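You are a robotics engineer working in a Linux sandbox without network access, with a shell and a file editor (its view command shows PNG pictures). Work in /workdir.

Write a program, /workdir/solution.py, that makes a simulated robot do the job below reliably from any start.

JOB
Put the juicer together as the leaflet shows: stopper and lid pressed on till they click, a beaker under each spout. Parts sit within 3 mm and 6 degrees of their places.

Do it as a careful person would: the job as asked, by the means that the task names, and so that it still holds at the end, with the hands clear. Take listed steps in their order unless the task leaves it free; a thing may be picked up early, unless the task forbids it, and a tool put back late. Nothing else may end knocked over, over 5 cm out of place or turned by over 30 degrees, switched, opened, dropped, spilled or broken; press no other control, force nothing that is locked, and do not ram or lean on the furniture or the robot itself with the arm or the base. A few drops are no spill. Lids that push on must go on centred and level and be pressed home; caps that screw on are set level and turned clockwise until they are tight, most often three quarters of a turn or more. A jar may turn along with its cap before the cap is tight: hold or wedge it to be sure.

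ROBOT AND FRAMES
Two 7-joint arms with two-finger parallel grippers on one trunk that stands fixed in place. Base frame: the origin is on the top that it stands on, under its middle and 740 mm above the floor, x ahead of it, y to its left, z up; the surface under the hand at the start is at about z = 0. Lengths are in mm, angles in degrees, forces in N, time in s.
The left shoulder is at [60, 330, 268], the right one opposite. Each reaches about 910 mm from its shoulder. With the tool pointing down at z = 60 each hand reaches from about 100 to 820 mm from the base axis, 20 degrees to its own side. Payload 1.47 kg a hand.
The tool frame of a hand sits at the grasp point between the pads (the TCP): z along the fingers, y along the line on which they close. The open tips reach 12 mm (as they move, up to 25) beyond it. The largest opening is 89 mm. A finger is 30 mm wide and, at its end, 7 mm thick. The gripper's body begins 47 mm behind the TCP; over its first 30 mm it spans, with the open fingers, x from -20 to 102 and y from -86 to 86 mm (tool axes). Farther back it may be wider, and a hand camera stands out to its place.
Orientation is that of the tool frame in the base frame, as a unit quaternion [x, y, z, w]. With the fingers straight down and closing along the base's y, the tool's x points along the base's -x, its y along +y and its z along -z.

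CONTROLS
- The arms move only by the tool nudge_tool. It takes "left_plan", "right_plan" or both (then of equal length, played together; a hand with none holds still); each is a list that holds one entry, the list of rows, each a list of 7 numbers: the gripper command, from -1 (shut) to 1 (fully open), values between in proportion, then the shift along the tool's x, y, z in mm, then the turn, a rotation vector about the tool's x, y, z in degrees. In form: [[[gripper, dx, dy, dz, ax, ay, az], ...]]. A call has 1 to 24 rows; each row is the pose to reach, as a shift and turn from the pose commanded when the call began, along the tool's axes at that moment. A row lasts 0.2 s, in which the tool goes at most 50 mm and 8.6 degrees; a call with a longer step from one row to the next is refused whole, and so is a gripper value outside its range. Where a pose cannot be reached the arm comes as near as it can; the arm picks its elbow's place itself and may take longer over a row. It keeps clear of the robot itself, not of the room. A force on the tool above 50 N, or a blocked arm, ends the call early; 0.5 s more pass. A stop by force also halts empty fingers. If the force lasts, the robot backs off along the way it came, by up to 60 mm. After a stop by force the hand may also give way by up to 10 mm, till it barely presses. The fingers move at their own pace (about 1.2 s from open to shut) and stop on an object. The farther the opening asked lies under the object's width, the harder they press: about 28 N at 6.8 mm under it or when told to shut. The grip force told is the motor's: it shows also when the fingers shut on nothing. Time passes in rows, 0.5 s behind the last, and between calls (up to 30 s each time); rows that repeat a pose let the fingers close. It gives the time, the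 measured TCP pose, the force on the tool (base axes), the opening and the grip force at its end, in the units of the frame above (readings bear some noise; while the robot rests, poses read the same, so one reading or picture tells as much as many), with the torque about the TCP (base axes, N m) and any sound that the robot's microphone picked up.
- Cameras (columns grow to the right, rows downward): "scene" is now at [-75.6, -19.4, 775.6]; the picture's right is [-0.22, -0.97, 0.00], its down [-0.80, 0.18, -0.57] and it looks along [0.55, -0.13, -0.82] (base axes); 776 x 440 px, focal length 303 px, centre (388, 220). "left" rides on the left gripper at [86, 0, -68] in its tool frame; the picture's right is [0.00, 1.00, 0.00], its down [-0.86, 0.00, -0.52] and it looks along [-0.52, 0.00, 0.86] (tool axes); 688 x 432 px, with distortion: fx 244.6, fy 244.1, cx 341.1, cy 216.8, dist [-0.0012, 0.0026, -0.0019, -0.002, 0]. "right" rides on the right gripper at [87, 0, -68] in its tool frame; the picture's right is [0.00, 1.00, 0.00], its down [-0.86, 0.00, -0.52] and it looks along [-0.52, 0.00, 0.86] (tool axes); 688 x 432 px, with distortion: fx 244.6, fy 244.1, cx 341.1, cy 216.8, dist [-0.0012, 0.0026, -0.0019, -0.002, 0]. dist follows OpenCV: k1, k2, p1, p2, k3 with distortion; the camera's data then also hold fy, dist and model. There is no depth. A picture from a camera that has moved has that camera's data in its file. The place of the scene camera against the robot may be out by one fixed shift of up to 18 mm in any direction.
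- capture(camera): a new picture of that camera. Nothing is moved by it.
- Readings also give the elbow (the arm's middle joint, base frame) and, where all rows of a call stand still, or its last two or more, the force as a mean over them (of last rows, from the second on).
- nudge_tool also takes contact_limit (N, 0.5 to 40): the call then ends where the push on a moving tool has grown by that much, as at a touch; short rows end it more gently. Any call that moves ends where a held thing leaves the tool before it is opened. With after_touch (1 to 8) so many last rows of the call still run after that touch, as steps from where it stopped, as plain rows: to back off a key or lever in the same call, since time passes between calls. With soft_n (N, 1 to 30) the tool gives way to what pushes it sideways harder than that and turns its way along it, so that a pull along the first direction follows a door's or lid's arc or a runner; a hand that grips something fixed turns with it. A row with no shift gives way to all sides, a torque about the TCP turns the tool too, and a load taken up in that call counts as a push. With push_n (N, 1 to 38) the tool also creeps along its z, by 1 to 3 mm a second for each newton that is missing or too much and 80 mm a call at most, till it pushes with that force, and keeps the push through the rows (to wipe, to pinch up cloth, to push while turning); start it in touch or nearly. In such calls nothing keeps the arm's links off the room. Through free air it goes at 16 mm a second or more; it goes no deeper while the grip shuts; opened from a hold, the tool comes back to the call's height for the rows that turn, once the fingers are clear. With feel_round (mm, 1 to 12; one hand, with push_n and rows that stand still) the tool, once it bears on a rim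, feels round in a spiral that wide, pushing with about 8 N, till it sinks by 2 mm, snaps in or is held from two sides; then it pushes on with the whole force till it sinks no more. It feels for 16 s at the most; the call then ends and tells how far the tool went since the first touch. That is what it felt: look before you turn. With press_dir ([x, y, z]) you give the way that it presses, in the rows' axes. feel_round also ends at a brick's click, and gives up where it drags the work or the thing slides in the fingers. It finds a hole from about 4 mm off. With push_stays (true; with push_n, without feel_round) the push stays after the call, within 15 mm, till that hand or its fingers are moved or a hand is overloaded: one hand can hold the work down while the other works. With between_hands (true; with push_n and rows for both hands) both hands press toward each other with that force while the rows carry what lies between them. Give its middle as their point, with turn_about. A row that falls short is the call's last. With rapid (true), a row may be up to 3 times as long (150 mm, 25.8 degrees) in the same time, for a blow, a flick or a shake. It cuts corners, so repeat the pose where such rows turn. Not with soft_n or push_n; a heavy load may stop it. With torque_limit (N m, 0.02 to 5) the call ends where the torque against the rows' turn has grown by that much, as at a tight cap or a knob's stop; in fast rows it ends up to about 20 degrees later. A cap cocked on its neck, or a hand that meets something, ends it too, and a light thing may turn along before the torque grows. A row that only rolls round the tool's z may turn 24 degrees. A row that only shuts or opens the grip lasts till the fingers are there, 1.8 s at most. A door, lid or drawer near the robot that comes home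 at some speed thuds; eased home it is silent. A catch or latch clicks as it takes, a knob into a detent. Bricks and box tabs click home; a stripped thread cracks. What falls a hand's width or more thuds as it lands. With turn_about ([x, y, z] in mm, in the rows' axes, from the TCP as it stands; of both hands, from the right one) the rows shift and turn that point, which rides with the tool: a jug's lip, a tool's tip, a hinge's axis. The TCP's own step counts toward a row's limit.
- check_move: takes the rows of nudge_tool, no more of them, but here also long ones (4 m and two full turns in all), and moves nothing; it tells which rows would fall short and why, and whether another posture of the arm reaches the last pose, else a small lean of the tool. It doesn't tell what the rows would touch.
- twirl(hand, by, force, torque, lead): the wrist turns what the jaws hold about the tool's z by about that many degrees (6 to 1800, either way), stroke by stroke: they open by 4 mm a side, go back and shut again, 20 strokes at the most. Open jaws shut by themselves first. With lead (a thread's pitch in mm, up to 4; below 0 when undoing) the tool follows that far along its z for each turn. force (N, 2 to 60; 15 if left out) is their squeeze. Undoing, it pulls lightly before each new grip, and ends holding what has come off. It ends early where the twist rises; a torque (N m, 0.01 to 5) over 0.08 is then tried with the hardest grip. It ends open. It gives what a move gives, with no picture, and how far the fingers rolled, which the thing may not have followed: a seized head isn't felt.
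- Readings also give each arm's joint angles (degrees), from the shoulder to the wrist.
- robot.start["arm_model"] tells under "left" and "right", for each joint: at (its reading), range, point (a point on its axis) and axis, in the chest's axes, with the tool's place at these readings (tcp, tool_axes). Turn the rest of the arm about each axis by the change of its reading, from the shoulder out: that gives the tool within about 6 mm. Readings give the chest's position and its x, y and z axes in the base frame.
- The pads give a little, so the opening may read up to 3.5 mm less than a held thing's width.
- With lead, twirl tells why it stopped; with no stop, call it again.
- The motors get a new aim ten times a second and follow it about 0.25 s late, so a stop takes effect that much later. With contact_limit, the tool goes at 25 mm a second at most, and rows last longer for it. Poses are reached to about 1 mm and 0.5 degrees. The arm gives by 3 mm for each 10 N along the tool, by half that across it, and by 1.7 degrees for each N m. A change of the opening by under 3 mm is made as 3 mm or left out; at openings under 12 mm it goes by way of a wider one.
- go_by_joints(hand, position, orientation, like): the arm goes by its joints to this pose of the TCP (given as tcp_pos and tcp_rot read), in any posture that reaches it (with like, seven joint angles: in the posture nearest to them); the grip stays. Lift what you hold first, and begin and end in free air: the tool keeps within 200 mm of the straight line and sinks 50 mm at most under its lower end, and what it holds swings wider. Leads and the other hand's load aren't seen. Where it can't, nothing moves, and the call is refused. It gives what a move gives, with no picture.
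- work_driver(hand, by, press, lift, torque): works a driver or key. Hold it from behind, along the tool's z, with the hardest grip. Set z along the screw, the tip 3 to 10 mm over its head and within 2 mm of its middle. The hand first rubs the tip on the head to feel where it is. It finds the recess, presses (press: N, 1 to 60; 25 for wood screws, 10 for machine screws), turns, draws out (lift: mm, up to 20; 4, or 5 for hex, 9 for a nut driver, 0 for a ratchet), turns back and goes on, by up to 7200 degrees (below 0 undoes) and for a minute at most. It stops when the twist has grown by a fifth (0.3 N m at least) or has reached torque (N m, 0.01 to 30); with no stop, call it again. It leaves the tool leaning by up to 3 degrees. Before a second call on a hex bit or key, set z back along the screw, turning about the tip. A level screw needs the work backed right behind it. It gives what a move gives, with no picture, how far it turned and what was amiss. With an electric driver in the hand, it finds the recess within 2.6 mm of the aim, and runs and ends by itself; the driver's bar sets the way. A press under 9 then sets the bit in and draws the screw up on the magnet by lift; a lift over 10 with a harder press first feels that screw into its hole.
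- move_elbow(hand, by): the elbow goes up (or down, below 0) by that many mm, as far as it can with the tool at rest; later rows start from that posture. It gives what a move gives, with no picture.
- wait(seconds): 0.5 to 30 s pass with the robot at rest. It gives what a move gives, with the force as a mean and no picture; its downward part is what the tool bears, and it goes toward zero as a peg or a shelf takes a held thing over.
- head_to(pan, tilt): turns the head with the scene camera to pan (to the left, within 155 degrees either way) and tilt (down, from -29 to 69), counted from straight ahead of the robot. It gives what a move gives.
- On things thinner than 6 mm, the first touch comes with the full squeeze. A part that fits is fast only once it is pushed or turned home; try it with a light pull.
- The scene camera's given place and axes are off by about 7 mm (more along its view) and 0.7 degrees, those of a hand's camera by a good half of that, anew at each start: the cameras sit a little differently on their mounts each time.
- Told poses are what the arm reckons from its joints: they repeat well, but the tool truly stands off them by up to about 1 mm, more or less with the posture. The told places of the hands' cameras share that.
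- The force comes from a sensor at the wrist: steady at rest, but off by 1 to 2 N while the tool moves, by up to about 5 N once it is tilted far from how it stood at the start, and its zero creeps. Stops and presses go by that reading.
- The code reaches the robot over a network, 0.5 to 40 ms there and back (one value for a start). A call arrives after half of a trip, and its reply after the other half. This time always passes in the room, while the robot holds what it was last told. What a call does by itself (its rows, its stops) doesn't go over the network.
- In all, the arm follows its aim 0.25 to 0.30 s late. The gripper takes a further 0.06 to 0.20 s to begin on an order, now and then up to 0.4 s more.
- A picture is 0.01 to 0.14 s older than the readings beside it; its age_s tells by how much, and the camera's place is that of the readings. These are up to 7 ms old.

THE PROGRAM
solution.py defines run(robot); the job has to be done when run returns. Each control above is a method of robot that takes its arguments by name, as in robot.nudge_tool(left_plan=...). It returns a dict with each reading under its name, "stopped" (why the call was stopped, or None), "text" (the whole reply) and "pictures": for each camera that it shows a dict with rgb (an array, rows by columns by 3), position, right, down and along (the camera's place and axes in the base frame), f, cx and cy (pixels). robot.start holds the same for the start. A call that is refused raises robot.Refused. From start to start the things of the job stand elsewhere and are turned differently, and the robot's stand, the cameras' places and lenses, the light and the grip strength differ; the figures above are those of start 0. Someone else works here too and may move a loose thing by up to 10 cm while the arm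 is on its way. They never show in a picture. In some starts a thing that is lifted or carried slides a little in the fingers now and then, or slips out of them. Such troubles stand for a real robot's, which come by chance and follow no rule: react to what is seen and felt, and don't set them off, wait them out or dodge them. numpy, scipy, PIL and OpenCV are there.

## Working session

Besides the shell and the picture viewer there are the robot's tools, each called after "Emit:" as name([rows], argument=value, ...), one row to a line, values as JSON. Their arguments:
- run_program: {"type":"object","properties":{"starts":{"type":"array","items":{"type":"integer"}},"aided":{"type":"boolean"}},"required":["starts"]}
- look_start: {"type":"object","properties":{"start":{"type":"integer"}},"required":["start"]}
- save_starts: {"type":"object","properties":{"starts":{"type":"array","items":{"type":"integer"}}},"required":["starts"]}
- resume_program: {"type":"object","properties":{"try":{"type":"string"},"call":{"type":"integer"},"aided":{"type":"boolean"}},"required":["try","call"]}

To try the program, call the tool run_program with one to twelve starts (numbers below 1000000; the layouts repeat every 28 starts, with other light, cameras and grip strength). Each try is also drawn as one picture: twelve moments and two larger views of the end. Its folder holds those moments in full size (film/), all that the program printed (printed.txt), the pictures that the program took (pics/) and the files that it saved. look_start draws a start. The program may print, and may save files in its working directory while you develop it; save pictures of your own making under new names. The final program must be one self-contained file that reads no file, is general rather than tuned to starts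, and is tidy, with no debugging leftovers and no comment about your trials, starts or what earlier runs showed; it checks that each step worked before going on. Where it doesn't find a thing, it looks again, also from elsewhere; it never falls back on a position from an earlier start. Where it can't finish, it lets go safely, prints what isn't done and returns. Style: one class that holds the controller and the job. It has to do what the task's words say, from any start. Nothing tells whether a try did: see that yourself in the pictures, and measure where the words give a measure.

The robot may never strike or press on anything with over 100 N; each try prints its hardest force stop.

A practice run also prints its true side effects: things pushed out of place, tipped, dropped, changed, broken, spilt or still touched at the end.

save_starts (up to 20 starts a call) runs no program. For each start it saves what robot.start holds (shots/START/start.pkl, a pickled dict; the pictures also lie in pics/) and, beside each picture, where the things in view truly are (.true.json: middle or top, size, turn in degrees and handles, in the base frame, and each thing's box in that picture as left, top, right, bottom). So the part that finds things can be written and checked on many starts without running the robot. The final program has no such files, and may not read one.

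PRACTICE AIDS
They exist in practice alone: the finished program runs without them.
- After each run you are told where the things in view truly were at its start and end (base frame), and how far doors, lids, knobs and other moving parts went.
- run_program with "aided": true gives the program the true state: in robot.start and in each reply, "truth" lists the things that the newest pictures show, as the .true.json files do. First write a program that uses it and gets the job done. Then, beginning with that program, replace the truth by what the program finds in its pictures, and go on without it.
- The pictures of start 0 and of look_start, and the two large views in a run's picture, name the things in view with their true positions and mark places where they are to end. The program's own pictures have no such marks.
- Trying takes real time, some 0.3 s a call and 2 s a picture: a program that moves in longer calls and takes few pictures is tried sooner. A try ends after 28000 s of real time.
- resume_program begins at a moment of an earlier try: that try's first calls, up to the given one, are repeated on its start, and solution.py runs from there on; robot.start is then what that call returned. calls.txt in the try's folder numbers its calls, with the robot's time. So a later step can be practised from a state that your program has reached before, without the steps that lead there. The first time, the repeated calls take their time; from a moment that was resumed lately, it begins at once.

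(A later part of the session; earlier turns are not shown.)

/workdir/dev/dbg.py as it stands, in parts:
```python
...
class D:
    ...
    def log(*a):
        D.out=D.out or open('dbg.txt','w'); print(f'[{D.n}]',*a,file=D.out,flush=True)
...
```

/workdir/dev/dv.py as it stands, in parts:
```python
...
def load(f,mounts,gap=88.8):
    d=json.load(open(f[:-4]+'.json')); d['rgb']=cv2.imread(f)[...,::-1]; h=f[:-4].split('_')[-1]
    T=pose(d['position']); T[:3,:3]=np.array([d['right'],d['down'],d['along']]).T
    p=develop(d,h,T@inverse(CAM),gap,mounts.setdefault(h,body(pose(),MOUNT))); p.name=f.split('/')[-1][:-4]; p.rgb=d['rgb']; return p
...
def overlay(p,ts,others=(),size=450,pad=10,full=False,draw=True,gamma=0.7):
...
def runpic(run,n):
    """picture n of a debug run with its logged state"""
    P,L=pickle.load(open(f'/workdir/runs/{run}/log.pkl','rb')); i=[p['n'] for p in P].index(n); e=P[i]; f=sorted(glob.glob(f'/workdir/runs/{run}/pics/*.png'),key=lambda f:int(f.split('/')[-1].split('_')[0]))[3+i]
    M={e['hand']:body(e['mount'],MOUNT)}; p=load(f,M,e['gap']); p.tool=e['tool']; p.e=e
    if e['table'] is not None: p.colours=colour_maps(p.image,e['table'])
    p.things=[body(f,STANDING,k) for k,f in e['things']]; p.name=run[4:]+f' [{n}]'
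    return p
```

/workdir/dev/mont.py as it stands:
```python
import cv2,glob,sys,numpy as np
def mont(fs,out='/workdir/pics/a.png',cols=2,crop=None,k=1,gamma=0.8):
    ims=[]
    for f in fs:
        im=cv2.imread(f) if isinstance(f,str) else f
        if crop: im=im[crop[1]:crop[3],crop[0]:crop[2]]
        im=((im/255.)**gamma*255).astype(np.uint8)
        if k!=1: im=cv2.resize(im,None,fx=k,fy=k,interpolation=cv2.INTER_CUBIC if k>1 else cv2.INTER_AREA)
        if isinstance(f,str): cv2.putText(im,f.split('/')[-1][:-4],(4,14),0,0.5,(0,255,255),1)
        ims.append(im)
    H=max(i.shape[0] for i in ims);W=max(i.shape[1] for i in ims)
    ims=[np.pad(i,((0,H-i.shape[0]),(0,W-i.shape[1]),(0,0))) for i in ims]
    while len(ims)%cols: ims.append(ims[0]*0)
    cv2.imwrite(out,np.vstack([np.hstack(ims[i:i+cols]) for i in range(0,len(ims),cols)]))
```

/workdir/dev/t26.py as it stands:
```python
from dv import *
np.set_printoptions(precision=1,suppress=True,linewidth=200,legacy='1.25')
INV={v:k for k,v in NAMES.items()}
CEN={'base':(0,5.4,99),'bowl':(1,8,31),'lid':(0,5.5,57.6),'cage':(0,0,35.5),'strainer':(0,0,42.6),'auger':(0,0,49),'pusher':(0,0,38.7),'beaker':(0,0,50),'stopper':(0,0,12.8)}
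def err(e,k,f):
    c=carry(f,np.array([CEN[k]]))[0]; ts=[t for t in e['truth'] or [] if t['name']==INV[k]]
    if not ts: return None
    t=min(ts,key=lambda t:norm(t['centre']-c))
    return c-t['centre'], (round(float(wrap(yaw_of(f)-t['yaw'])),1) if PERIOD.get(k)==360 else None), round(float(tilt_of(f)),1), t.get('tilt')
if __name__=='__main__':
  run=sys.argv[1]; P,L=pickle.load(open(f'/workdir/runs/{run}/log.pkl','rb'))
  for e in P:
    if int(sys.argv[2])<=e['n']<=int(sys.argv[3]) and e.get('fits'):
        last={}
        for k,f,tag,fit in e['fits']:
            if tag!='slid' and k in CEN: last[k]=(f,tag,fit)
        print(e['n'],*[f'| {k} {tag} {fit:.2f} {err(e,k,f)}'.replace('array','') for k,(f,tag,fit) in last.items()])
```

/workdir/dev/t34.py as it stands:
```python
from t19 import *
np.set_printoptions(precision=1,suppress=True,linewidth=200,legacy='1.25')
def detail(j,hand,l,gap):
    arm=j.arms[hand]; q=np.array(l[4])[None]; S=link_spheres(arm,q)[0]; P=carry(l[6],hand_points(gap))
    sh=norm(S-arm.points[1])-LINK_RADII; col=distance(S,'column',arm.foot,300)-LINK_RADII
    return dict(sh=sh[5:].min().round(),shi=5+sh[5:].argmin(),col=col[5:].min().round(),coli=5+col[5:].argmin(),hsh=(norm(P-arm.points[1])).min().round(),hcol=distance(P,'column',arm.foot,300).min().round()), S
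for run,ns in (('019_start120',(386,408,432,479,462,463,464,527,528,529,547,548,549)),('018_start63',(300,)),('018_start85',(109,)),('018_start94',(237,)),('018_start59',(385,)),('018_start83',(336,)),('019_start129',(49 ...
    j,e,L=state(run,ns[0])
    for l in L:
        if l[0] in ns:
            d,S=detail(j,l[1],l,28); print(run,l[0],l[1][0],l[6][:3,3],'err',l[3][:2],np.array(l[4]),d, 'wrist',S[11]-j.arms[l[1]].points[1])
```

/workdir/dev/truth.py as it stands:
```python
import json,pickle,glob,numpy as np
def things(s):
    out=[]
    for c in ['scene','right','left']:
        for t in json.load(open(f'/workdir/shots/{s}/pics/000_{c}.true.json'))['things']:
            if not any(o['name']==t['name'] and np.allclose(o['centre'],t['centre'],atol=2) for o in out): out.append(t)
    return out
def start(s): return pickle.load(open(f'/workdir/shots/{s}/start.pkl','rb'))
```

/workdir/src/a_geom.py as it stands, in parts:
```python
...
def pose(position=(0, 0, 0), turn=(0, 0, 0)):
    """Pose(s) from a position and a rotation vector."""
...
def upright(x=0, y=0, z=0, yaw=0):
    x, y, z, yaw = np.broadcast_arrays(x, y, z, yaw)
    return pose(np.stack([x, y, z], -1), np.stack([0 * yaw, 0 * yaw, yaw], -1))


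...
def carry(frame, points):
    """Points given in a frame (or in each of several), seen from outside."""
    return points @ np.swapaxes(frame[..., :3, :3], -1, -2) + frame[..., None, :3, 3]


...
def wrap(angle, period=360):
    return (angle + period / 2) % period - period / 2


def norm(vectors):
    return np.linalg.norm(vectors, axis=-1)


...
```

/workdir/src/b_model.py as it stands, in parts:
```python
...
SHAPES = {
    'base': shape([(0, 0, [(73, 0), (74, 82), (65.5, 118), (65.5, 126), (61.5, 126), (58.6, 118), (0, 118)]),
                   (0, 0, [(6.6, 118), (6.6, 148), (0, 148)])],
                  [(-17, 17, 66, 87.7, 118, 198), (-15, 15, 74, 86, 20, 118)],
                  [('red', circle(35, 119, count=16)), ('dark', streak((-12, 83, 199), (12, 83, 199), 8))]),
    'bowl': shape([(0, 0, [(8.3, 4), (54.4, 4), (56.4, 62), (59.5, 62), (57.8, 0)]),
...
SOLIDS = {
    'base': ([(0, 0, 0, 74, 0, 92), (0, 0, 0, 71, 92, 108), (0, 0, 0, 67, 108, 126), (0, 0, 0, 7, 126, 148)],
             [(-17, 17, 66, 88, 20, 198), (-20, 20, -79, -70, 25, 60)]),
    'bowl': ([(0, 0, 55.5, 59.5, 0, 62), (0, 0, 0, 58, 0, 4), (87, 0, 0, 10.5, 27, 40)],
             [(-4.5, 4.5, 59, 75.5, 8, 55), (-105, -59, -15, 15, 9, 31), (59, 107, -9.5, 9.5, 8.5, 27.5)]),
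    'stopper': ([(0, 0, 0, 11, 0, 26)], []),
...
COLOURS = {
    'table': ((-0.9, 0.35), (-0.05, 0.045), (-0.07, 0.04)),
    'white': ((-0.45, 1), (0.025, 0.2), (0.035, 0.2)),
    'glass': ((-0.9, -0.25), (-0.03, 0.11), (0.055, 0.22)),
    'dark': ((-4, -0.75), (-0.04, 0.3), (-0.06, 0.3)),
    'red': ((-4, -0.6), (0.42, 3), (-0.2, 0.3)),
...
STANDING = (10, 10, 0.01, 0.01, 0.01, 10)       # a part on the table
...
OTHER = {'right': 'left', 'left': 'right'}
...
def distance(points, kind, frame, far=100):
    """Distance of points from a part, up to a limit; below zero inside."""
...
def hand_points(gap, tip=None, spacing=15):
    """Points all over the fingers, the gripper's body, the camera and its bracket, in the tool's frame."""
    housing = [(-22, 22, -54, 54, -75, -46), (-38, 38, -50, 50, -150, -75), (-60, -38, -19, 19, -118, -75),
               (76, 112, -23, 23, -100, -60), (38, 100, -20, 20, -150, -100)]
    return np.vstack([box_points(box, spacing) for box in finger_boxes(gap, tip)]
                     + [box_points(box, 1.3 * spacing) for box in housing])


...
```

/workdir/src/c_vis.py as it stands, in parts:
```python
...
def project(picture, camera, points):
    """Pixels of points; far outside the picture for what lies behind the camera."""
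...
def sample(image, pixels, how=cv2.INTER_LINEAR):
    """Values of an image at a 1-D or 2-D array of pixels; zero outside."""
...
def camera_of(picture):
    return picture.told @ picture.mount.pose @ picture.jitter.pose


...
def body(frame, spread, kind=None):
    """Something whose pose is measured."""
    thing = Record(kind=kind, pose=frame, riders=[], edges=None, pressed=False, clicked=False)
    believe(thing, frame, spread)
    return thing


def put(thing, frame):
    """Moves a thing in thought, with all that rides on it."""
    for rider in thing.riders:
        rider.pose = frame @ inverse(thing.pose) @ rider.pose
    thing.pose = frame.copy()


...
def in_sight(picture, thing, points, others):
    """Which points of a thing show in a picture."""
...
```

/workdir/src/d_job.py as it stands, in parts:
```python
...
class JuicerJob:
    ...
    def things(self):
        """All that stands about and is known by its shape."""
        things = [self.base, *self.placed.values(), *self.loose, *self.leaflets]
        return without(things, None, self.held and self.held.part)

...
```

```bash
cd /workdir; grep -h "track strainer" runs/019_start130/dbg.txt | head -4 | cut -c1-120; grep -h "track strainer" runs/019_start127/dbg.txt | head -8 | cut -c1-120; echo; for k in bowl stopper cage strainer auger lid pusher beaker holder; do echo -n "$k: "; grep -h "track $k " runs/01[5-9]_*/dbg.txt | awk '$9>=30{print $7}' | sort -n | head -22 | tr '\n' ' '; echo; done
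```

```text
[131] track strainer l [131] fit 0.52 w 1048 [ 1.4 -2.   0.   0.  -0.   0. ]
[134] track strainer l [134] fit 0.39 w 1080 [ 0.3  0.4  0.   0.  -0.   0. ]
[148] track strainer l [148] fit 0.53 w 1067 [ 0.9 -0.1  0.   0.  -0.   0. ]
[151] track strainer l [151] fit 0.39 w 1085 [-0.   0.4  0.   0.  -0.   0. ]
[158] track strainer l [158] fit 0.51 w 1043 [-0.6 -0.   0.   0.  -0.   0. ]
[161] track strainer l [161] fit 0.40 w 1074 [-0.3 -0.1  0.   0.  -0.   0. ]
[173] track strainer l [173] fit 0.50 w 1044 [-0.6  0.2  0.   0.  -0.   0. ]
[176] track strainer l [176] fit 0.43 w 1076 [-0.1  0.2  0.   0.  -0.   0. ]
[198] track strainer l [198] fit 0.90 w 1041 [ 0.4 -1.4 -0.1  0.1 -0.1 -0. ]

bowl: 0.03 0.55 0.55 0.56 0.56 0.57 0.57 0.58 0.58 0.58 0.59 0.59 0.59 0.60 0.60 0.60 0.60 0.60 0.60 0.60 0.61 0.61 
stopper: 0.20 0.23 0.31 0.34 0.35 0.36 0.36 0.38 0.47 0.50 0.53 0.54 0.69 0.70 0.71 0.71 0.71 0.72 0.73 0.73 0.73 0.73 
cage: -0.02 0.46 0.48 0.50 0.53 0.60 0.62 0.63 0.64 0.65 0.66 0.67 0.67 0.69 0.69 0.69 0.69 0.70 0.70 0.71 0.71 0.71 
strainer: -0.02 -0.01 0.35 0.36 0.37 0.38 0.38 0.38 0.38 0.38 0.39 0.39 0.39 0.39 0.39 0.39 0.40 0.40 0.40 0.41 0.42 0.43 
auger: 0.04 0.04 0.58 0.58 0.60 0.62 0.62 0.64 0.64 0.64 0.66 0.66 0.66 0.67 0.68 0.68 0.69 0.69 0.69 0.69 0.70 0.70 
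lid: -0.00 0.02 0.03 0.53 0.56 0.57 0.58 0.59 0.59 0.59 0.60 0.60 0.60 0.60 0.61 0.62 0.62 0.62 0.62 0.62 0.63 0.63 
pusher: 0.56 0.57 0.57 0.59 0.59 0.60 0.61 0.61 0.62 0.62 0.62 0.62 0.63 0.63 0.63 0.63 0.63 0.63 0.63 0.63 0.63 0.64 
beaker: 0.00 0.01 0.04 0.09 0.42 0.42 0.43 0.43 0.43 0.43 0.44 0.44 0.44 0.45 0.45 0.45 0.45 0.46 0.46 0.46 0.48 0.48 
holder: 0.77 0.83 0.83 0.84 0.85 0.87 
```

```bash
cd /workdir/dev; cat > t35.py <<'E'
from dv import *
ims=[]
for run,n in (('019_start130',131),('019_start130',134),('019_start127',148),('019_start127',151)):
    try: p=runpic(run,n)
    except Exception as e: print(e); continue
    f=[x for x in p.e.get('fits',[]) if x[0]=='strainer']
    if not f: continue
    t=body(f[0][1],STANDING,'strainer')
    sp=SHAPES['strainer'].spots[0][1]; s=in_sight(p,t,sp,[]); px=project(p,camera_of(p),carry(t.pose,sp[s]))
    v=sample(p.image,px); l=np.log((v+8)/(p.e['table']+8)); print(run,n,f[0][3],'brown',sample(p.colours['brown'],px).mean(),'g',np.percentile(l[:,1],[10,50,90]),'r-g',np.percentile(l[:,0]-l[:,1],[10,50,90]),'b-g',np.percentile(l[:,2]-l[:,1],[10,50,90]),p.e['table'])
    ims.append(overlay(p,[t],draw=False,size=400))
mont(ims,'/workdir/pics/a.png') if False else cv2.imwrite('/workdir/pics/a.png',np.hstack([cv2.resize(i,(400,340)) for i in ims]))
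E
OMP_NUM_THREADS=1 python3 t35.py; grep -h "track stopper" ../runs/01[5-9]_*/dbg.txt /dev/null | awk '$7<0.45' | head; grep -l "track stopper.*fit 0.[23]" ../runs/01[5-9]_*/dbg.txt
```

```text
019_start130 131 0.5215156341619483 brown 0.2888853 g [-1.34 -1.1  -0.94] r-g [0.42 0.43 0.44] b-g [-0.53 -0.5  -0.47] [176.78 173.78 147.04]
019_start130 134 0.38553143946345286 brown 0.12288289 g [-1.6  -1.18 -0.94] r-g [0.42 0.44 0.45] b-g [-0.6  -0.51 -0.4 ] [176.78 173.78 147.04]
148 is not in list
151 is not in list
[79] track stopper r [79] fit 0.00 w 0 [ 0.  0.  0. -0.  0.  0.]
[401] track stopper r [401] fit 0.31 w 195 [-4.  -7.7 -0.  -0.   0.   0. ]
[408] track stopper r [408] fit 0.34 w 191 [ 2.8  0.4 -0.   0.   0.   0. ]
[438] track stopper r [438] fit 0.23 w 193 [-4.6 -6.7 -0.   0.   0.  -0. ]
[445] track stopper r [445] fit 0.36 w 191 [ 2.7  0.2 -0.  -0.   0.   0. ]
[475] track stopper r [475] fit 0.20 w 194 [-1.9 -6.3 -0.   0.   0.  -0. ]
[482] track stopper r [482] fit 0.38 w 191 [ 1.9 -0.1 -0.   0.   0.  -0. ]
[330] track stopper r [330] fit 0.35 w 138 [ 2.1 -3.1  0.   0.   0.  -0. ]
[83] track stopper r [83] fit 0.00 w 0 [ 0.  0.  0.  0. -0.  0.]
[71] track stopper l [71] fit 0.36 w 203 [ 0.1 -0.  -0.   0.   0.  -0. ]
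../runs/016_start78/dbg.txt
../runs/016_start83/dbg.txt
../runs/019_start123/dbg.txt
```

```bash
cd /workdir/dev; cat > t36.py <<'E'
from dv import *
import collections
R=collections.defaultdict(list)
for d in sorted(glob.glob('/workdir/runs/01[5-9]_*')):
    run=d.split('/')[-1]
    try: P,L=pickle.load(open(d+'/log.pkl','rb'))
    except Exception: continue
    done=set()
    for e in P:
        for k,f,tag,fit in e.get('fits',[]):
            if tag=='track' and fit>0.33 and f[2,3]<3 and (k,e['hand']) not in done and k in SOLIDS and abs(f[2,2]-1)<0.01:
                if k=='base' and e['n']>60: continue
                done.add((k,e['hand']))
                try: p=runpic(run,e['n'])
                except Exception: continue
                t=body(f,STANDING,k)
                for name in {s[0] for s in SHAPES[k].spots}:
                    sp=np.vstack([s[1] for s in SHAPES[k].spots if s[0]==name]); s=in_sight(p,t,sp,[])
                    if s.sum()<3: continue
                    px=project(p,camera_of(p),carry(t.pose,sp[s])); v=sample(p.image,px); l=np.log((v+8)/(e['table']+8))
                    R[k,name].append((np.median(l[:,1]),np.median(l[:,0]-l[:,1]),np.median(l[:,2]-l[:,1]),sample(p.colours[name],px).mean()))
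for (k,name),v in sorted(R.items()):
    v=np.array(v); print(f'{k:9s}{name:7s}',len(v),*[np.percentile(v[:,i],[0,10,50,90,100]) for i in range(4)],COLOURS[name])
E
OMP_NUM_THREADS=1 python3 t36.py
```

```text
auger    dark    31 [-1.73 -1.58 -1.48 -1.38 -1.33] [0.14 0.15 0.16 0.17 0.17] [0.08 0.09 0.11 0.14 0.16] [0.99 1.   1.   1.   1.  ] ((-4, -0.75), (-0.04, 0.3), (-0.06, 0.3))
base     dark    24 [-1.64 -1.43 -0.75 -0.53 -0.44] [0.01 0.02 0.06 0.16 0.17] [0.01 0.05 0.12 0.15 0.18] [0.   0.   0.44 1.   1.  ] ((-4, -0.75), (-0.04, 0.3), (-0.06, 0.3))
base     red     29 [-1.56 -1.21 -0.74 -0.48 -0.43] [0.   0.01 0.06 0.62 1.3 ] [0.01 0.02 0.05 0.09 0.11] [0.06 0.13 0.31 0.57 1.  ] ((-4, -0.6), (0.42, 3), (-0.2, 0.3))
beaker   white   33 [-0.39 -0.27 -0.11  0.07  0.13] [-0.01  0.09  0.12  0.15  0.15] [0.04 0.06 0.08 0.1  0.13] [0.65 0.79 0.98 1.   1.  ] ((-0.45, 1), (0.025, 0.2), (0.035, 0.2))
bowl     dark    35 [-1.75 -1.59 -1.38 -1.28 -1.19] [0.12 0.12 0.14 0.16 0.19] [0.12 0.13 0.14 0.16 0.17] [0.95 0.99 1.   1.   1.  ] ((-4, -0.75), (-0.04, 0.3), (-0.06, 0.3))
bowl     glass   35 [-0.59 -0.55 -0.51 -0.44 -0.42] [0.03 0.03 0.04 0.05 0.06] [0.07 0.08 0.1  0.11 0.11] [0.71 0.76 1.   1.   1.  ] ((-0.9, -0.25), (-0.03, 0.11), (0.055, 0.22))
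cage     orange  31 [-1.3  -1.12 -1.02 -0.75 -0.13] [0.08 0.55 0.7  0.72 0.75] [-0.87 -0.81 -0.67 -0.39  0.03] [0.   0.52 0.94 1.   1.  ] ((-1.4, 0.1), (0.36, 1.2), (-3, -0.22))
cage     white   31 [-0.2  -0.06  0.07  0.18  0.21] [-0.01  0.07  0.09  0.1   0.13] [0.07 0.08 0.09 0.1  0.15] [0.78 0.84 0.99 1.   1.  ] ((-0.45, 1), (0.025, 0.2), (0.035, 0.2))
holder   white   4 [0.13 0.13 0.16 0.21 0.23] [0.07 0.07 0.08 0.1  0.1 ] [0.11 0.11 0.11 0.12 0.12] [1. 1. 1. 1. 1.] ((-0.45, 1), (0.025, 0.2), (0.035, 0.2))
lid      glass   28 [-0.65 -0.6  -0.54 -0.47 -0.42] [0.02 0.02 0.03 0.03 0.04] [0.12 0.12 0.13 0.14 0.15] [0.7  0.75 0.94 1.   1.  ] ((-0.9, -0.25), (-0.03, 0.11), (0.055, 0.22))
lid      red     16 [-2.17 -1.8  -1.51 -1.2  -1.15] [0.53 0.9  1.14 1.34 1.45] [-0.01  0.02  0.05  0.08  0.1 ] [0.57 1.   1.   1.   1.  ] ((-4, -0.6), (0.42, 3), (-0.2, 0.3))
pusher   dark    29 [-1.81 -1.52 -1.42 -1.32 -1.15] [0.09 0.09 0.14 0.16 0.19] [0.04 0.06 0.08 0.11 0.13] [0.68 0.7  0.83 0.87 1.  ] ((-4, -0.75), (-0.04, 0.3), (-0.06, 0.3))
stopper  orange  33 [-1.02 -0.86 -0.6  -0.44 -0.34] [0.39 0.69 0.76 0.8  0.82] [-1.42 -1.29 -1.13 -1.05 -0.98] [0.74 0.84 0.9  0.93 0.95] ((-1.4, 0.1), (0.36, 1.2), (-3, -0.22))
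strainer brown   30 [-1.19 -1.11 -0.9  -0.79 -0.75] [0.34 0.36 0.4  0.43 0.44] [-0.54 -0.52 -0.42 -0.31 -0.27] [0.18 0.29 0.74 0.99 1.  ] ((-1.4, -0.35), (0.13, 0.42), (-0.55, -0.06))
```

```bash
cd /workdir/dev; cat > t37.py <<'E'
from dv import *
np.set_printoptions(precision=0,legacy='1.25')
for L in range(28):
    o=[]
    for t in TR.things(L):
        if t['name']=='leaflet':
            f=upright(*t['centre'][:2],0,t['yaw']+90)@upright(-96.5); o.append(f'{f[:2,3]} {wrap(t["yaw"]+90):.0f}')
    real=[f for f in sorted(glob.glob('/workdir/runs/*/map1.pkl')) if int(f.split('start')[1].split('/')[0])%28==L]
    w=[]
    for r in real[-2:]:
        m=pickle.load(open(r,'rb')); w.append((np.ravel(m[1])[0],[f[:2,3] for k,f in m[2] if k=='leaflet']))
    print(L,o,w)
E
OMP_NUM_THREADS=1 python3 t37.py
```

```text
0 ['[546. 200.] 0'] [(745, [array([546., 199.]), array([546., 694.])]), (745, [array([546., 200.]), array([546., 694.])])]
1 ['[553.  91.] -1'] [(745, [array([544., 594.]), array([552.,  90.])])]
2 ['[548. 125.] 0'] [(745, [array([546., 126.]), array([544., 594.])])]
3 ['[506. 120.] 0'] [(695, [array([496., 645.]), array([506., 120.])]), (695, [array([496., 645.]), array([505., 121.])])]
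4 ['[542. 114.] 2'] [(745, [array([542., 113.]), array([546., 595.])]), (745, [array([541., 112.]), array([546., 596.])])]
5 ['[544. 394.] 1'] [(745, [array([ 396., -804.]), array([544., 394.]), array([544., 652.])])]
6 ['[542. 409.] 1'] [(745, [array([ 396., -765.]), array([540., 410.]), array([543., 781.])]), (745, [array([ 396., -765.]), array([540., 410.]), array([543., 788.])])]
7 ['[ 545. -220.] -3'] [(745, [array([548., 295.]), array([ 547., -221.])]), (745, [array([548., 295.]), array([ 547., -221.])])]
8 ['[543. 429.] -1'] [(745, [array([ 396., -767.]), array([543., 429.]), array([546., 682.])]), (745, [array([ 396., -708.]), array([544., 426.]), array([545., 681.])])]
9 ['[545. 209.] -2'] [(745, [array([ 396., -765.]), array([544., 210.]), array([544., 694.])])]
10 ['[546. 400.] 0'] [(745, [array([ 395., -764.]), array([545., 400.]), array([545., 773.])])]
11 ['[547. 392.] -1'] [(745, [array([546., 392.]), array([546., 645.])])]
12 ['[546. 333.] 2'] [(745, [array([ 396., -762.]), array([545., 334.]), array([543., 794.])]), (745, [array([ 398., -762.]), array([546., 334.]), array([545., 794.])])]
13 ['[464. 201.] 1'] [(695, [array([465., 200.]), array([496., 646.])])]
14 ['[546.   0.] 0'] [(745, [array([544.,   1.]), array([544., 494.])])]
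15 ['[549. 232.] -2'] [(745, [array([549., 231.]), array([545., 694.])])]
16 ['[545. 143.] -2'] [(745, [array([546., 144.]), array([546., 594.])])]
17 ['[544. -22.] -1'] [(745, [array([543., -24.]), array([546., 494.])])]
18 ['[518. 331.] -1'] [(745, [array([ 396., -784.]), array([522., 330.]), array([551., 796.])])]
19 ['[552. 177.] 0'] [(745, [array([544., 695.]), array([551., 177.])])]
20 ['[516. 201.] -2'] [(745, [array([517., 202.]), array([544., 694.])])]
21 ['[546. 100.] 0'] [(745, [array([546., 101.]), array([546., 596.])])]
22 ['[541.  -2.] -2'] [(745, [array([542.,  -1.]), array([548., 496.])]), (745, [array([543.,  -1.]), array([548., 496.])])]
23 ['[546. 200.] 0'] []
24 ['[530.  75.] 0'] [(745, [array([530.,  76.]), array([546., 596.])])]
25 ['[539. 393.] 1'] [(745, [array([539., 392.]), array([546., 780.])])]
26 ['[546. 400.] 0'] []
27 ['[546. 100.] 0'] [(745, [array([546., 100.]), array([546., 594.])]), (745, [array([546.,  99.]), array([546., 594.])])]
```

```bash
cd /workdir/dev; OMP_NUM_THREADS=1 python3 t34.py 2>&1 | sed -e 's/np.float64//g; s/np.int64//g; s/  */ /g' | cut -c1-260; python3 - <<'E'
import sys; sys.path.insert(0,'.')
import truth as TR
print(TR.start(0)['arm_model']['left']['range'])
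E
cat t19.py
```

```text
019_start120 386 l [185. 263.4 54.4] err [ 9.9 18.7] [-24.6 -9.9 4.8 170. 33.7 66.3 13.6] {'sh': 136.0, 'shi': 10, 'col': 100.0, 'coli': 14, 'hsh': 157.0, 'hcol': 36.0} wrist [179.4 64.9 2. ]
019_start120 408 l [183.2 256.5 55.3] err [ 7.2 12.4] [-19.6 -10.6 1.6 170.5 34.1 66.1 14.2] {'sh': 134.0, 'shi': 10, 'col': 99.0, 'coli': 14, 'hsh': 155.0, 'hcol': 37.0} wrist [179. 58.3 2.7]
019_start120 432 l [181.1 250.4 54.5] err [4.3 6.7] [-18.6 -10.7 2.8 170.9 35.1 65.9 14.3] {'sh': 132.0, 'shi': 10, 'col': 97.0, 'coli': 11, 'hsh': 155.0, 'hcol': 38.0} wrist [179.1 50.9 1.7]
019_start120 462 l [273.2 220.4 370.6] err [-0.2 -0.5] [ 16.9 -25.9 0.1 117.3 9.5 111.9 -37.4] {'sh': 230.0, 'shi': 5, 'col': 232.0, 'coli': 5, 'hsh': 229.0, 'hcol': 219.0} wrist [252. -77.2 355.6]
019_start120 463 l [156.1 88.6 500.1] err [-0.3 0.1] [ 67.1 -30.9 0.7 98.9 0.2 111.8 -97.4] {'sh': 230.0, 'shi': 5, 'col': 232.0, 'coli': 5, 'hsh': 315.0, 'hcol': 300.0} wrist [ 66.8 -170.5 478.5]
019_start120 464 l [100.8 184.5 360.1] err [-0.2 -0.3] [ 73.9 -63.3 0.3 138.9 0.1 104.2 -90.9] {'sh': 230.0, 'shi': 5, 'col': 234.0, 'coli': 5, 'hsh': 146.0, 'hcol': 148.0} wrist [ 18.9 -71.8 338.8]
019_start120 479 l [176.8 241.3 55. ] err [4.1 6.1] [-15.8 -11.4 2.7 171.6 36.4 65.7 14.6] {'sh': 128.0, 'shi': 10, 'col': 93.0, 'coli': 11, 'hsh': 152.0, 'hcol': 38.0} wrist [177.7 41.6 1.7]
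019_start120 527 l [243.1 342.9 274.8] err [0.4 0.1] [-29.3 -21.1 -1.1 136. 18.5 111.9 22.4] {'sh': 230.0, 'shi': 5, 'col': 232.0, 'coli': 5, 'hsh': 148.0, 'hcol': 115.0} wrist [246.7 146.2 218.4]
019_start120 528 l [269. 214.9 369. ] err [-0.2 0.1] [ 18.9 -25.8 -0.2 117.5 9.3 112. -36.7] {'sh': 230.0, 'shi': 5, 'col': 232.0, 'coli': 5, 'hsh': 227.0, 'hcol': 217.0} wrist [250.6 -84.2 354. ]
019_start120 529 l [153. 85.3 500.8] err [-0.4 -0.3] [ 70.2 -30.5 -0.5 98.5 -0.3 111.9 -95.4] {'sh': 230.0, 'shi': 5, 'col': 232.0, 'coli': 5, 'hsh': 317.0, 'hcol': 300.0} wrist [ 66. -172.9 479.2]
019_start120 547 l [187.3 247.7 134.7] err [-0. -0.] [-14.7 -27.8 -0.5 166.2 27.9 85.1 24.5] {'sh': 155.0, 'shi': 10, 'col': 115.0, 'coli': 14, 'hsh': 123.0, 'hcol': 48.0} wrist [188.3 51.3 79.1]
019_start120 548 l [187. 247.7 134.9] err [-0.3 -0. ] [-14.7 -27.8 -0.5 166.1 27.9 85.2 24.4] {'sh': 155.0, 'shi': 10, 'col': 115.0, 'coli': 14, 'hsh': 123.0, 'hcol': 47.0} wrist [188.6 51.4 79.6]
019_start120 549 l [241.9 343.6 274.8] err [-0.1 0.6] [-29.4 -21.7 -1. 136.2 18.2 111.7 22.4] {'sh': 230.0, 'shi': 5, 'col': 232.0, 'coli': 5, 'hsh': 147.0, 'hcol': 114.0} wrist [244.6 144.8 220.2]
018_start63 300 r [ 171.7 -362.7 59.3] err [2.3 1.6] [ 19.5 -20.2 -3. 171.8 -20.1 66.2 -13.2] {'sh': 127.0, 'shi': 10, 'col': 100.0, 'coli': 14, 'hsh': 143.0, 'hcol': 32.0} wrist [171.8 51. 28.6]
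018_start85 109 r [ 93.1 -103. 79.8] err [ 0.4 -0.3] [ 79.2 -35.8 3.2 175.2 3.1 40.5 95.4] {'sh': 110.0, 'shi': 10, 'col': 103.0, 'coli': 11, 'hsh': 182.0, 'hcol': 120.0} wrist [ 19.8 151.7 58.6]
018_start94 237 l [280.4 481.7 78.1] err [ 0.4 -0.4] [-24. -28.1 3.8 174.8 -52.5 33.7 -65.8] {'sh': 112.0, 'shi': 10, 'col': 96.0, 'coli': 11, 'hsh': 193.0, 'hcol': 126.0} wrist [151.3 55.6 39.3]
018_start59 385 r [ 196.6 -278.4 59. ] err [0.3 0. ] [-23. -21.2 6.3 173. 31.4 63.8 19.3] {'sh': 121.0, 'shi': 10, 'col': 97.0, 'coli': 11, 'hsh': 147.0, 'hcol': 43.0} wrist [165.9 -49.9 26.6]
018_start83 336 r [ 365.3 -224.2 100. ] err [-0.2 0. ] [ 6.3 -26.4 13.8 172.8 -54. 11.6 -96.4] {'sh': 122.0, 'shi': 10, 'col': 105.0, 'coli': 11, 'hsh': 207.0, 'hcol': 137.0} wrist [160.9 59.2 41.2]
019_start129 495 r [ 286.9 -446.6 58.8] err [-0.5 -0.1] [-51.2 -18. -1.2 172.6 65.5 44.2 37.7] {'sh': 123.0, 'shi': 10, 'col': 96.0, 'coli': 11, 'hsh': 195.0, 'hcol': 123.0} wrist [ 107.6 -139.6 18.7]
016_start64 303 l [140.6 435.9 82.5] err [0.4 0.1] [-75.2 -33.7 -1.1 173. 14.7 68.1 20.3] {'sh': 121.0, 'shi': 10, 'col': 104.0, 'coli': 14, 'hsh': 134.0, 'hcol': 49.0} wrist [ 38.4 158.7 63.7]
[[-175.0, 175.0], [-116.0, 118.0], [-175.0, 175.0], [-3.0, 181.0], [-175.0, 175.0], [-95.0, 178.0], [-175.0, 175.0]]
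from t13 import *
def state(run,n):
    P,L=pickle.load(open(f'/workdir/runs/{run}/log.pkl','rb')); e=[p for p in P if p['n']<=n][-1]
    j=fake(int(run.split('start')[1])%28); T=[body(f,STANDING,k) for k,f in e['things']]
    j.base=[t for t in T if t.kind=='base'][0]; j.leaflets=[t for t in T if t.kind=='leaflet']; j.loose=without(T,j.base,*j.leaflets)
    j.heights,w,_,j.arms=pickle.load(open(f'/workdir/runs/{run}/map1.pkl','rb')); j.walls[0]=np.ravel(w)[0]; j.room=clutter_room(j.heights)
    return j,e,L
if __name__=='__main__':
    j,e,L=state('016_start62',556)
    for l in L:
        if 553<=l[0]<=567:
            R=rooms(j,'right',l[6][None],hand_points(56),j.things()); print(l[0],l[6][:3,3],np.array(l[4]),l[5],{k:round(float(v[0])) for k,v in R.items() if v[0]<25})
    mont([overlay(runpic('016_start62',n),[j.base],full=True,size=688,draw=False) for n in (555,561,569,595)])
```

```bash
cd /workdir/dev; cat > t38.py <<'E'
from dv import *
np.set_printoptions(precision=1,suppress=True,linewidth=200,legacy='1.25')
P=hand_points(28,spacing=10); rows=[]
for d in sorted(glob.glob('/workdir/runs/01[3-9]_*')):
    try: _,L=pickle.load(open(d+'/log.pkl','rb')); arms=pickle.load(open(d+'/map1.pkl','rb'))[3]
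    except Exception as e: continue
    best=[]
    for l in L:
        if len(l)<7: continue
        a=arms[l[1]]; W=carry(l[6],P)
        for name,kind,fr in (('own','column',a.foot),('post','post',pose()),('oth','column',arms[OTHER[l[1]]].foot)):
            c=distance(W,kind,fr,200)
            if c.min()<(50 if name!='oth' else 70): rows.append((name,c.min(),d[-12:],l[0],l[1][0],norm(l[3][:2]).round(1),P[c.argmin()],W[c.argmin()]))
seen=set()
for r in sorted(rows,key=lambda r:r[:2]):
    k=(r[0],r[2],r[5]>2)
    if k not in seen: seen.add(k); print(r[0],round(r[1]),*r[2:])
E
OMP_NUM_THREADS=1 python3 t38.py
```

```text
own 31 /016_start63 510 r 3.4 [-15.  -58.  -37.2] [ 139.1 -313.    97.7]
own 32 /018_start63 300 r 2.8 [-15.  -58.  -37.2] [ 139.7 -312.8   97.5]
own 36 019_start120 386 l 21.2 [-15.  -58.  -37.2] [143.7 308.1  90. ]
own 38 /018_start63 299 r 0.6 [ -5.  -22.   24.8] [ 151.1 -351.8   43.3]
own 38 /016_start63 509 r 0.5 [ -5.  -22.   24.8] [ 152.  -350.6   43.3]
own 39 019_start120 457 l 0.2 [-15.  -58.  -37.2] [138.  287.4  90.4]
own 42 /016_start69 254 l 0.8 [-15.  -14.   24.8] [ 82.7 241.1  74.4]
own 43 /018_start59 385 r 0.3 [-15.   58.  -37.2] [ 152.4 -317.9   97.2]
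own 48 /016_start64 305 l 0.8 [-15.  -58.  -37.2] [ 82.9 425.3 127.6]
post 8 /016_start62 584 r 0.1 [  12.7   50.  -150. ] [ 29.6 -16.1 262.6]
post 13 /016_start62 577 r 2.1 [  25.3   50.  -137.5] [ 34.4 -19.3 292.3]
post 16 /016_start60 123 r 0.3 [  38.  -50. -150.] [ 42.2   2.  400. ]
post 25 019_start127 415 l 0.3 [ 112.   23. -100.] [ 50.  11. 490.]
post 26 /018_start89 419 l 0.8 [ 112.    0. -100.] [ 44.8  26.  459.8]
post 27 019_start120 533 l 0.6 [112. -23. -60.] [ 42.9  31.9 450.4]
post 30 /016_start80 336 r 0.7 [ 100.  -20. -150.] [ 69.4 -32.3 109.5]
post 33 019_start123 441 r 0.3 [112.  23. -60.] [ 59.3  -1.5 490.7]
post 34 /018_start85 116 r 0.9 [-60. -19. -75.] [ 45.8 -38.8 425.2]
post 36 019_start128 268 r 0.2 [112.  23. -90.] [ 73.5  33.6 116.8]
post 36 /018_start62 398 r 0.8 [  38.  -50. -150.] [ 59.5  18.6 509.4]
post 37 /018_start59 282 r 0.4 [-22.  54. -46.] [ 74.5 -26.1 124.4]
post 40 019_start131 339 r 0.2 [ 112.  -23. -100.] [ 64.6 -14.4 349.8]
post 43 019_start126 351 r 0.5 [ 112.    0. -100.] [ 60.5 -32.7 490.1]
post 43 /018_start94 409 r 0.3 [  38.   50. -150.] [ 63.2 -28.5 399.4]
post 47 /016_start59 214 l 0.6 [-38. -50. -75.] [-51.3  52.3 590.2]
```

```bash
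cd /workdir/dev; cat t30.py; OMP_NUM_THREADS=1 python3 t30.py $(cd ../runs; ls -d 018_* 019_*) 2>&1 | cut -c1-200; cd ..; for r in runs/018_* runs/019_*; do echo -n "$(basename $r): "; grep "sits beaker\|== done beaker" $r/dbg.txt 2>/dev/null | grep -B1 "== done" | grep sits | sed -e 's/.*sits beaker//; s/tilt.*//' | tr '\n' ' '; echo; done
```

```text
from t26 import *
# true beaker offset in the base's frame along a run
for run in sys.argv[1:]:
    P,L=pickle.load(open(f'/workdir/runs/{run}/log.pkl','rb')); base=None; last=None
    for e in P:
        for t in e['truth'] or []:
            if t['name']==INV['base']: base=upright(*t['centre'][:2],0,t['yaw'])@upright(0,-5.4)
        for t in e['truth'] or []:
            if t['name']==INV['beaker'] and base is not None and t['centre'][2]<60:
                l=(inverse(base)@upright(*t['centre'][:2]))[:2,3]; l=np.array([abs(l[0])-112.7,l[1]]); s=np.sign((inverse(base)@upright(*t['centre'][:2]))[0,3])
                if norm(l)<12:
                    last=last or {}
                    if s not in last or norm(last[s]-l)>1.2: print(run,e['n'],s,'out,side',l); last[s]=l
018_start56 405 1.0 out,side [-1.1  1.7]
018_start56 442 -1.0 out,side [-0.1 -0.7]
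018_start59 335 1.0 out,side [0.7 0.1]
018_start59 393 -1.0 out,side [-2.   0.5]
018_start60 610 1.0 out,side [0.2 1.5]
018_start60 645 -1.0 out,side [-1.5  0.3]
018_start60 661 -1.0 out,side [-2.4 -0.8]
018_start60 679 -1.0 out,side [-0.5  0.3]
018_start60 699 1.0 out,side [ 0.1 -1.5]
018_start62 320 1.0 out,side [-2.7  0.5]
018_start62 354 1.0 out,side [0.1 0.7]
018_start62 417 -1.0 out,side [-1.1  1. ]
018_start63 307 1.0 out,side [-3.1 -3.7]
018_start63 325 1.0 out,side [-3.2  1.3]
Traceback (most recent call last):
  File "/workdir/dev/t30.py", line 4, in <module>
    P,L=pickle.load(open(f'/workdir/runs/{run}/log.pkl','rb')); base=None; last=None
                    ~~~~^^^^^^^^^^^^^^^^^^^^^^^^^^^^^^^^^^^^^
FileNotFoundError: [Errno 2] No such file or directory: '/workdir/runs/018_start64/log.pkl'
018_start56:  2 [-0.9  1.4  0. ]   2 [0.1 0.1 0. ]   2 [-0.6 -0.1  0. ]  
018_start59:  2 [0.8 0.3 0. ]   2 [0.7 0.1 0. ]   2 [0.7 0.4 0. ]  
018_start60:  2 [0.7 1.2 0. ]   2 [ 0.7 -0.8  0. ]   2 [ 0.4 -1.2  0. ]  
018_start62:  2 [0.3 1.2 0. ]   2 [0.3 0.6 0. ]   2 [0.4 1.4 0. ]  
018_start63: 
018_start64: 
018_start78:  2 [-0.6  0.9  0. ]   2 [ 0.7 -0.4  0. ]   2 [0.  0.9 0. ]  
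018_start83:  2 [-0.4 -1.1  0. ]   2 [0.9 0.6 0. ]   2 [-0.8 -0.8  0. ]  
018_start85:  2 [-1.   1.6  0. ]   2 [0.4 0.7 0. ]   2 [-1.4  0.   0. ]  
018_start89:  2 [-0.2  2.4  0. ]   2 [-1.2  0.1  0. ]  
018_start94:  2 [-0.2 -1.4  0. ]   2 [-0.7 -1.3 -0. ]   2 [-0.3 -1.3  0. ]  
018_start96: 
019_start114: 
019_start120:  2 [-2.6 -0.1  0. ]   2 [ 0.8 -0.4  0. ]   2 [-2.5 -0.1  0. ]  
019_start121: 
019_start123:  2 [0.1 1.  0. ]   2 [ 1.9 -0.9  0. ]   2 [-0.1  1.  -0. ]  
019_start124: 
019_start126:  2 [0.5 0.3 0. ]   2 [0.4 1.1 0. ]   2 [ 0.5  0.5 -0. ]  
019_start127:  2 [0.6 0.5 0. ]   2 [-0.2  0.8 -0. ]   2 [0.7 0.4 0. ]  
019_start128:  2 [ 0.5 -1.   0. ]   2 [1.  0.6 0. ]   2 [ 0.6 -0.9  0. ]  
019_start129:  2 [-0.5 -2.2  0. ]   2 [-0.9  0.5  0. ]   2 [-0.4  0.1  0. ]  
019_start130: 
019_start131:  2 [ 0.1 -0.3  0. ]   2 [0.7 1.2 0. ]   2 [ 0.2 -0.6  0. ]  
019_start133:  2 [0.8 0.7 0. ]   2 [ 0.1 -0.4  0. ]   2 [0.8 0.9 0. ]  
```

```bash
cd /workdir/dev; OMP_NUM_THREADS=1 python3 t30.py $(cd ../runs; ls 018_start{78,83,85,89,94}/log.pkl 019_*/log.pkl | cut -d/ -f1) 2>&1 | cut -c1-200; cat > t39.py <<'E'
from t19 import *
run='019_start120'
a=runpic(run,288); b=runpic(run,301); c=runpic(run,304)
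ims=[]
for p in (a,b,c):
    T=[body(f,STANDING,k) for k,f,_,_ in p.e['fits'] if k=='base']
    base=[t for t in p.things if t.kind=='base'][0]; base.riders=[t for t in p.things if t.kind in('bowl','stopper','cage','strainer','auger','lid','pusher')]
    put(base,T[-1].pose); ims.append(overlay(p,[base],[t for t in p.things if t.kind=='beaker'],full=True,size=688))
cv2.imwrite('/workdir/pics/a.png',np.vstack([np.hstack(ims[:2]),np.hstack([ims[2],0*ims[2]])]))
E
OMP_NUM_THREADS=1 python3 t39.py
```

```text
018_start78 310 1.0 out,side [-0.3  1.3]
018_start78 347 -1.0 out,side [-1.7  1.6]
018_start83 347 1.0 out,side [-0.9 -0.5]
018_start83 411 -1.0 out,side [-0.4  2.3]
018_start83 435 1.0 out,side [-1.6  3.6]
018_start83 455 1.0 out,side [-1.9 -0.4]
018_start85 291 1.0 out,side [1.8 1.5]
018_start85 310 1.0 out,side [-1.7  2.4]
018_start85 352 -1.0 out,side [-1.4 -0.1]
018_start89 387 1.0 out,side [-0.9  1.7]
018_start89 492 -1.0 out,side [1.3 1.8]
018_start94 433 1.0 out,side [-0.6 -1. ]
018_start94 475 -1.0 out,side [-0.7 -0.7]
019_start120 301 1.0 out,side [-2.9  1.1]
019_start120 466 -1.0 out,side [-2.1  7. ]
019_start120 532 -1.0 out,side [-1.4  2. ]
019_start120 554 -1.0 out,side [-1.5 -0.2]
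019_start123 321 1.0 out,side [0.  1.9]
019_start123 374 -1.0 out,side [-2.6 -2.9]
019_start126 368 1.0 out,side [ 6.6 -9.1]
019_start126 388 1.0 out,side [0.3 0.7]
019_start126 424 -1.0 out,side [1.4 1.6]
019_start126 443 -1.0 out,side [-0.8  1.1]
019_start127 394 1.0 out,side [  3.2 -10.6]
019_start127 413 1.0 out,side [0.3 1.3]
019_start127 455 -1.0 out,side [-0.3  1.1]
019_start128 291 1.0 out,side [0.9 0.3]
019_start128 328 -1.0 out,side [-0.8  0.6]
019_start129 351 1.0 out,side [ 1.7 -0.2]
019_start129 371 1.0 out,side [-0.5 -0.5]
019_start129 429 -1.0 out,side [ 1.5 -0.7]
019_start129 523 1.0 out,side [0.5 2.4]
019_start131 306 1.0 out,side [ 0.7 -1. ]
019_start131 341 -1.0 out,side [-0.2  2.4]
019_start133 284 1.0 out,side [1.2 0.9]
019_start133 319 -1.0 out,side [-0.3 -1.1]
```

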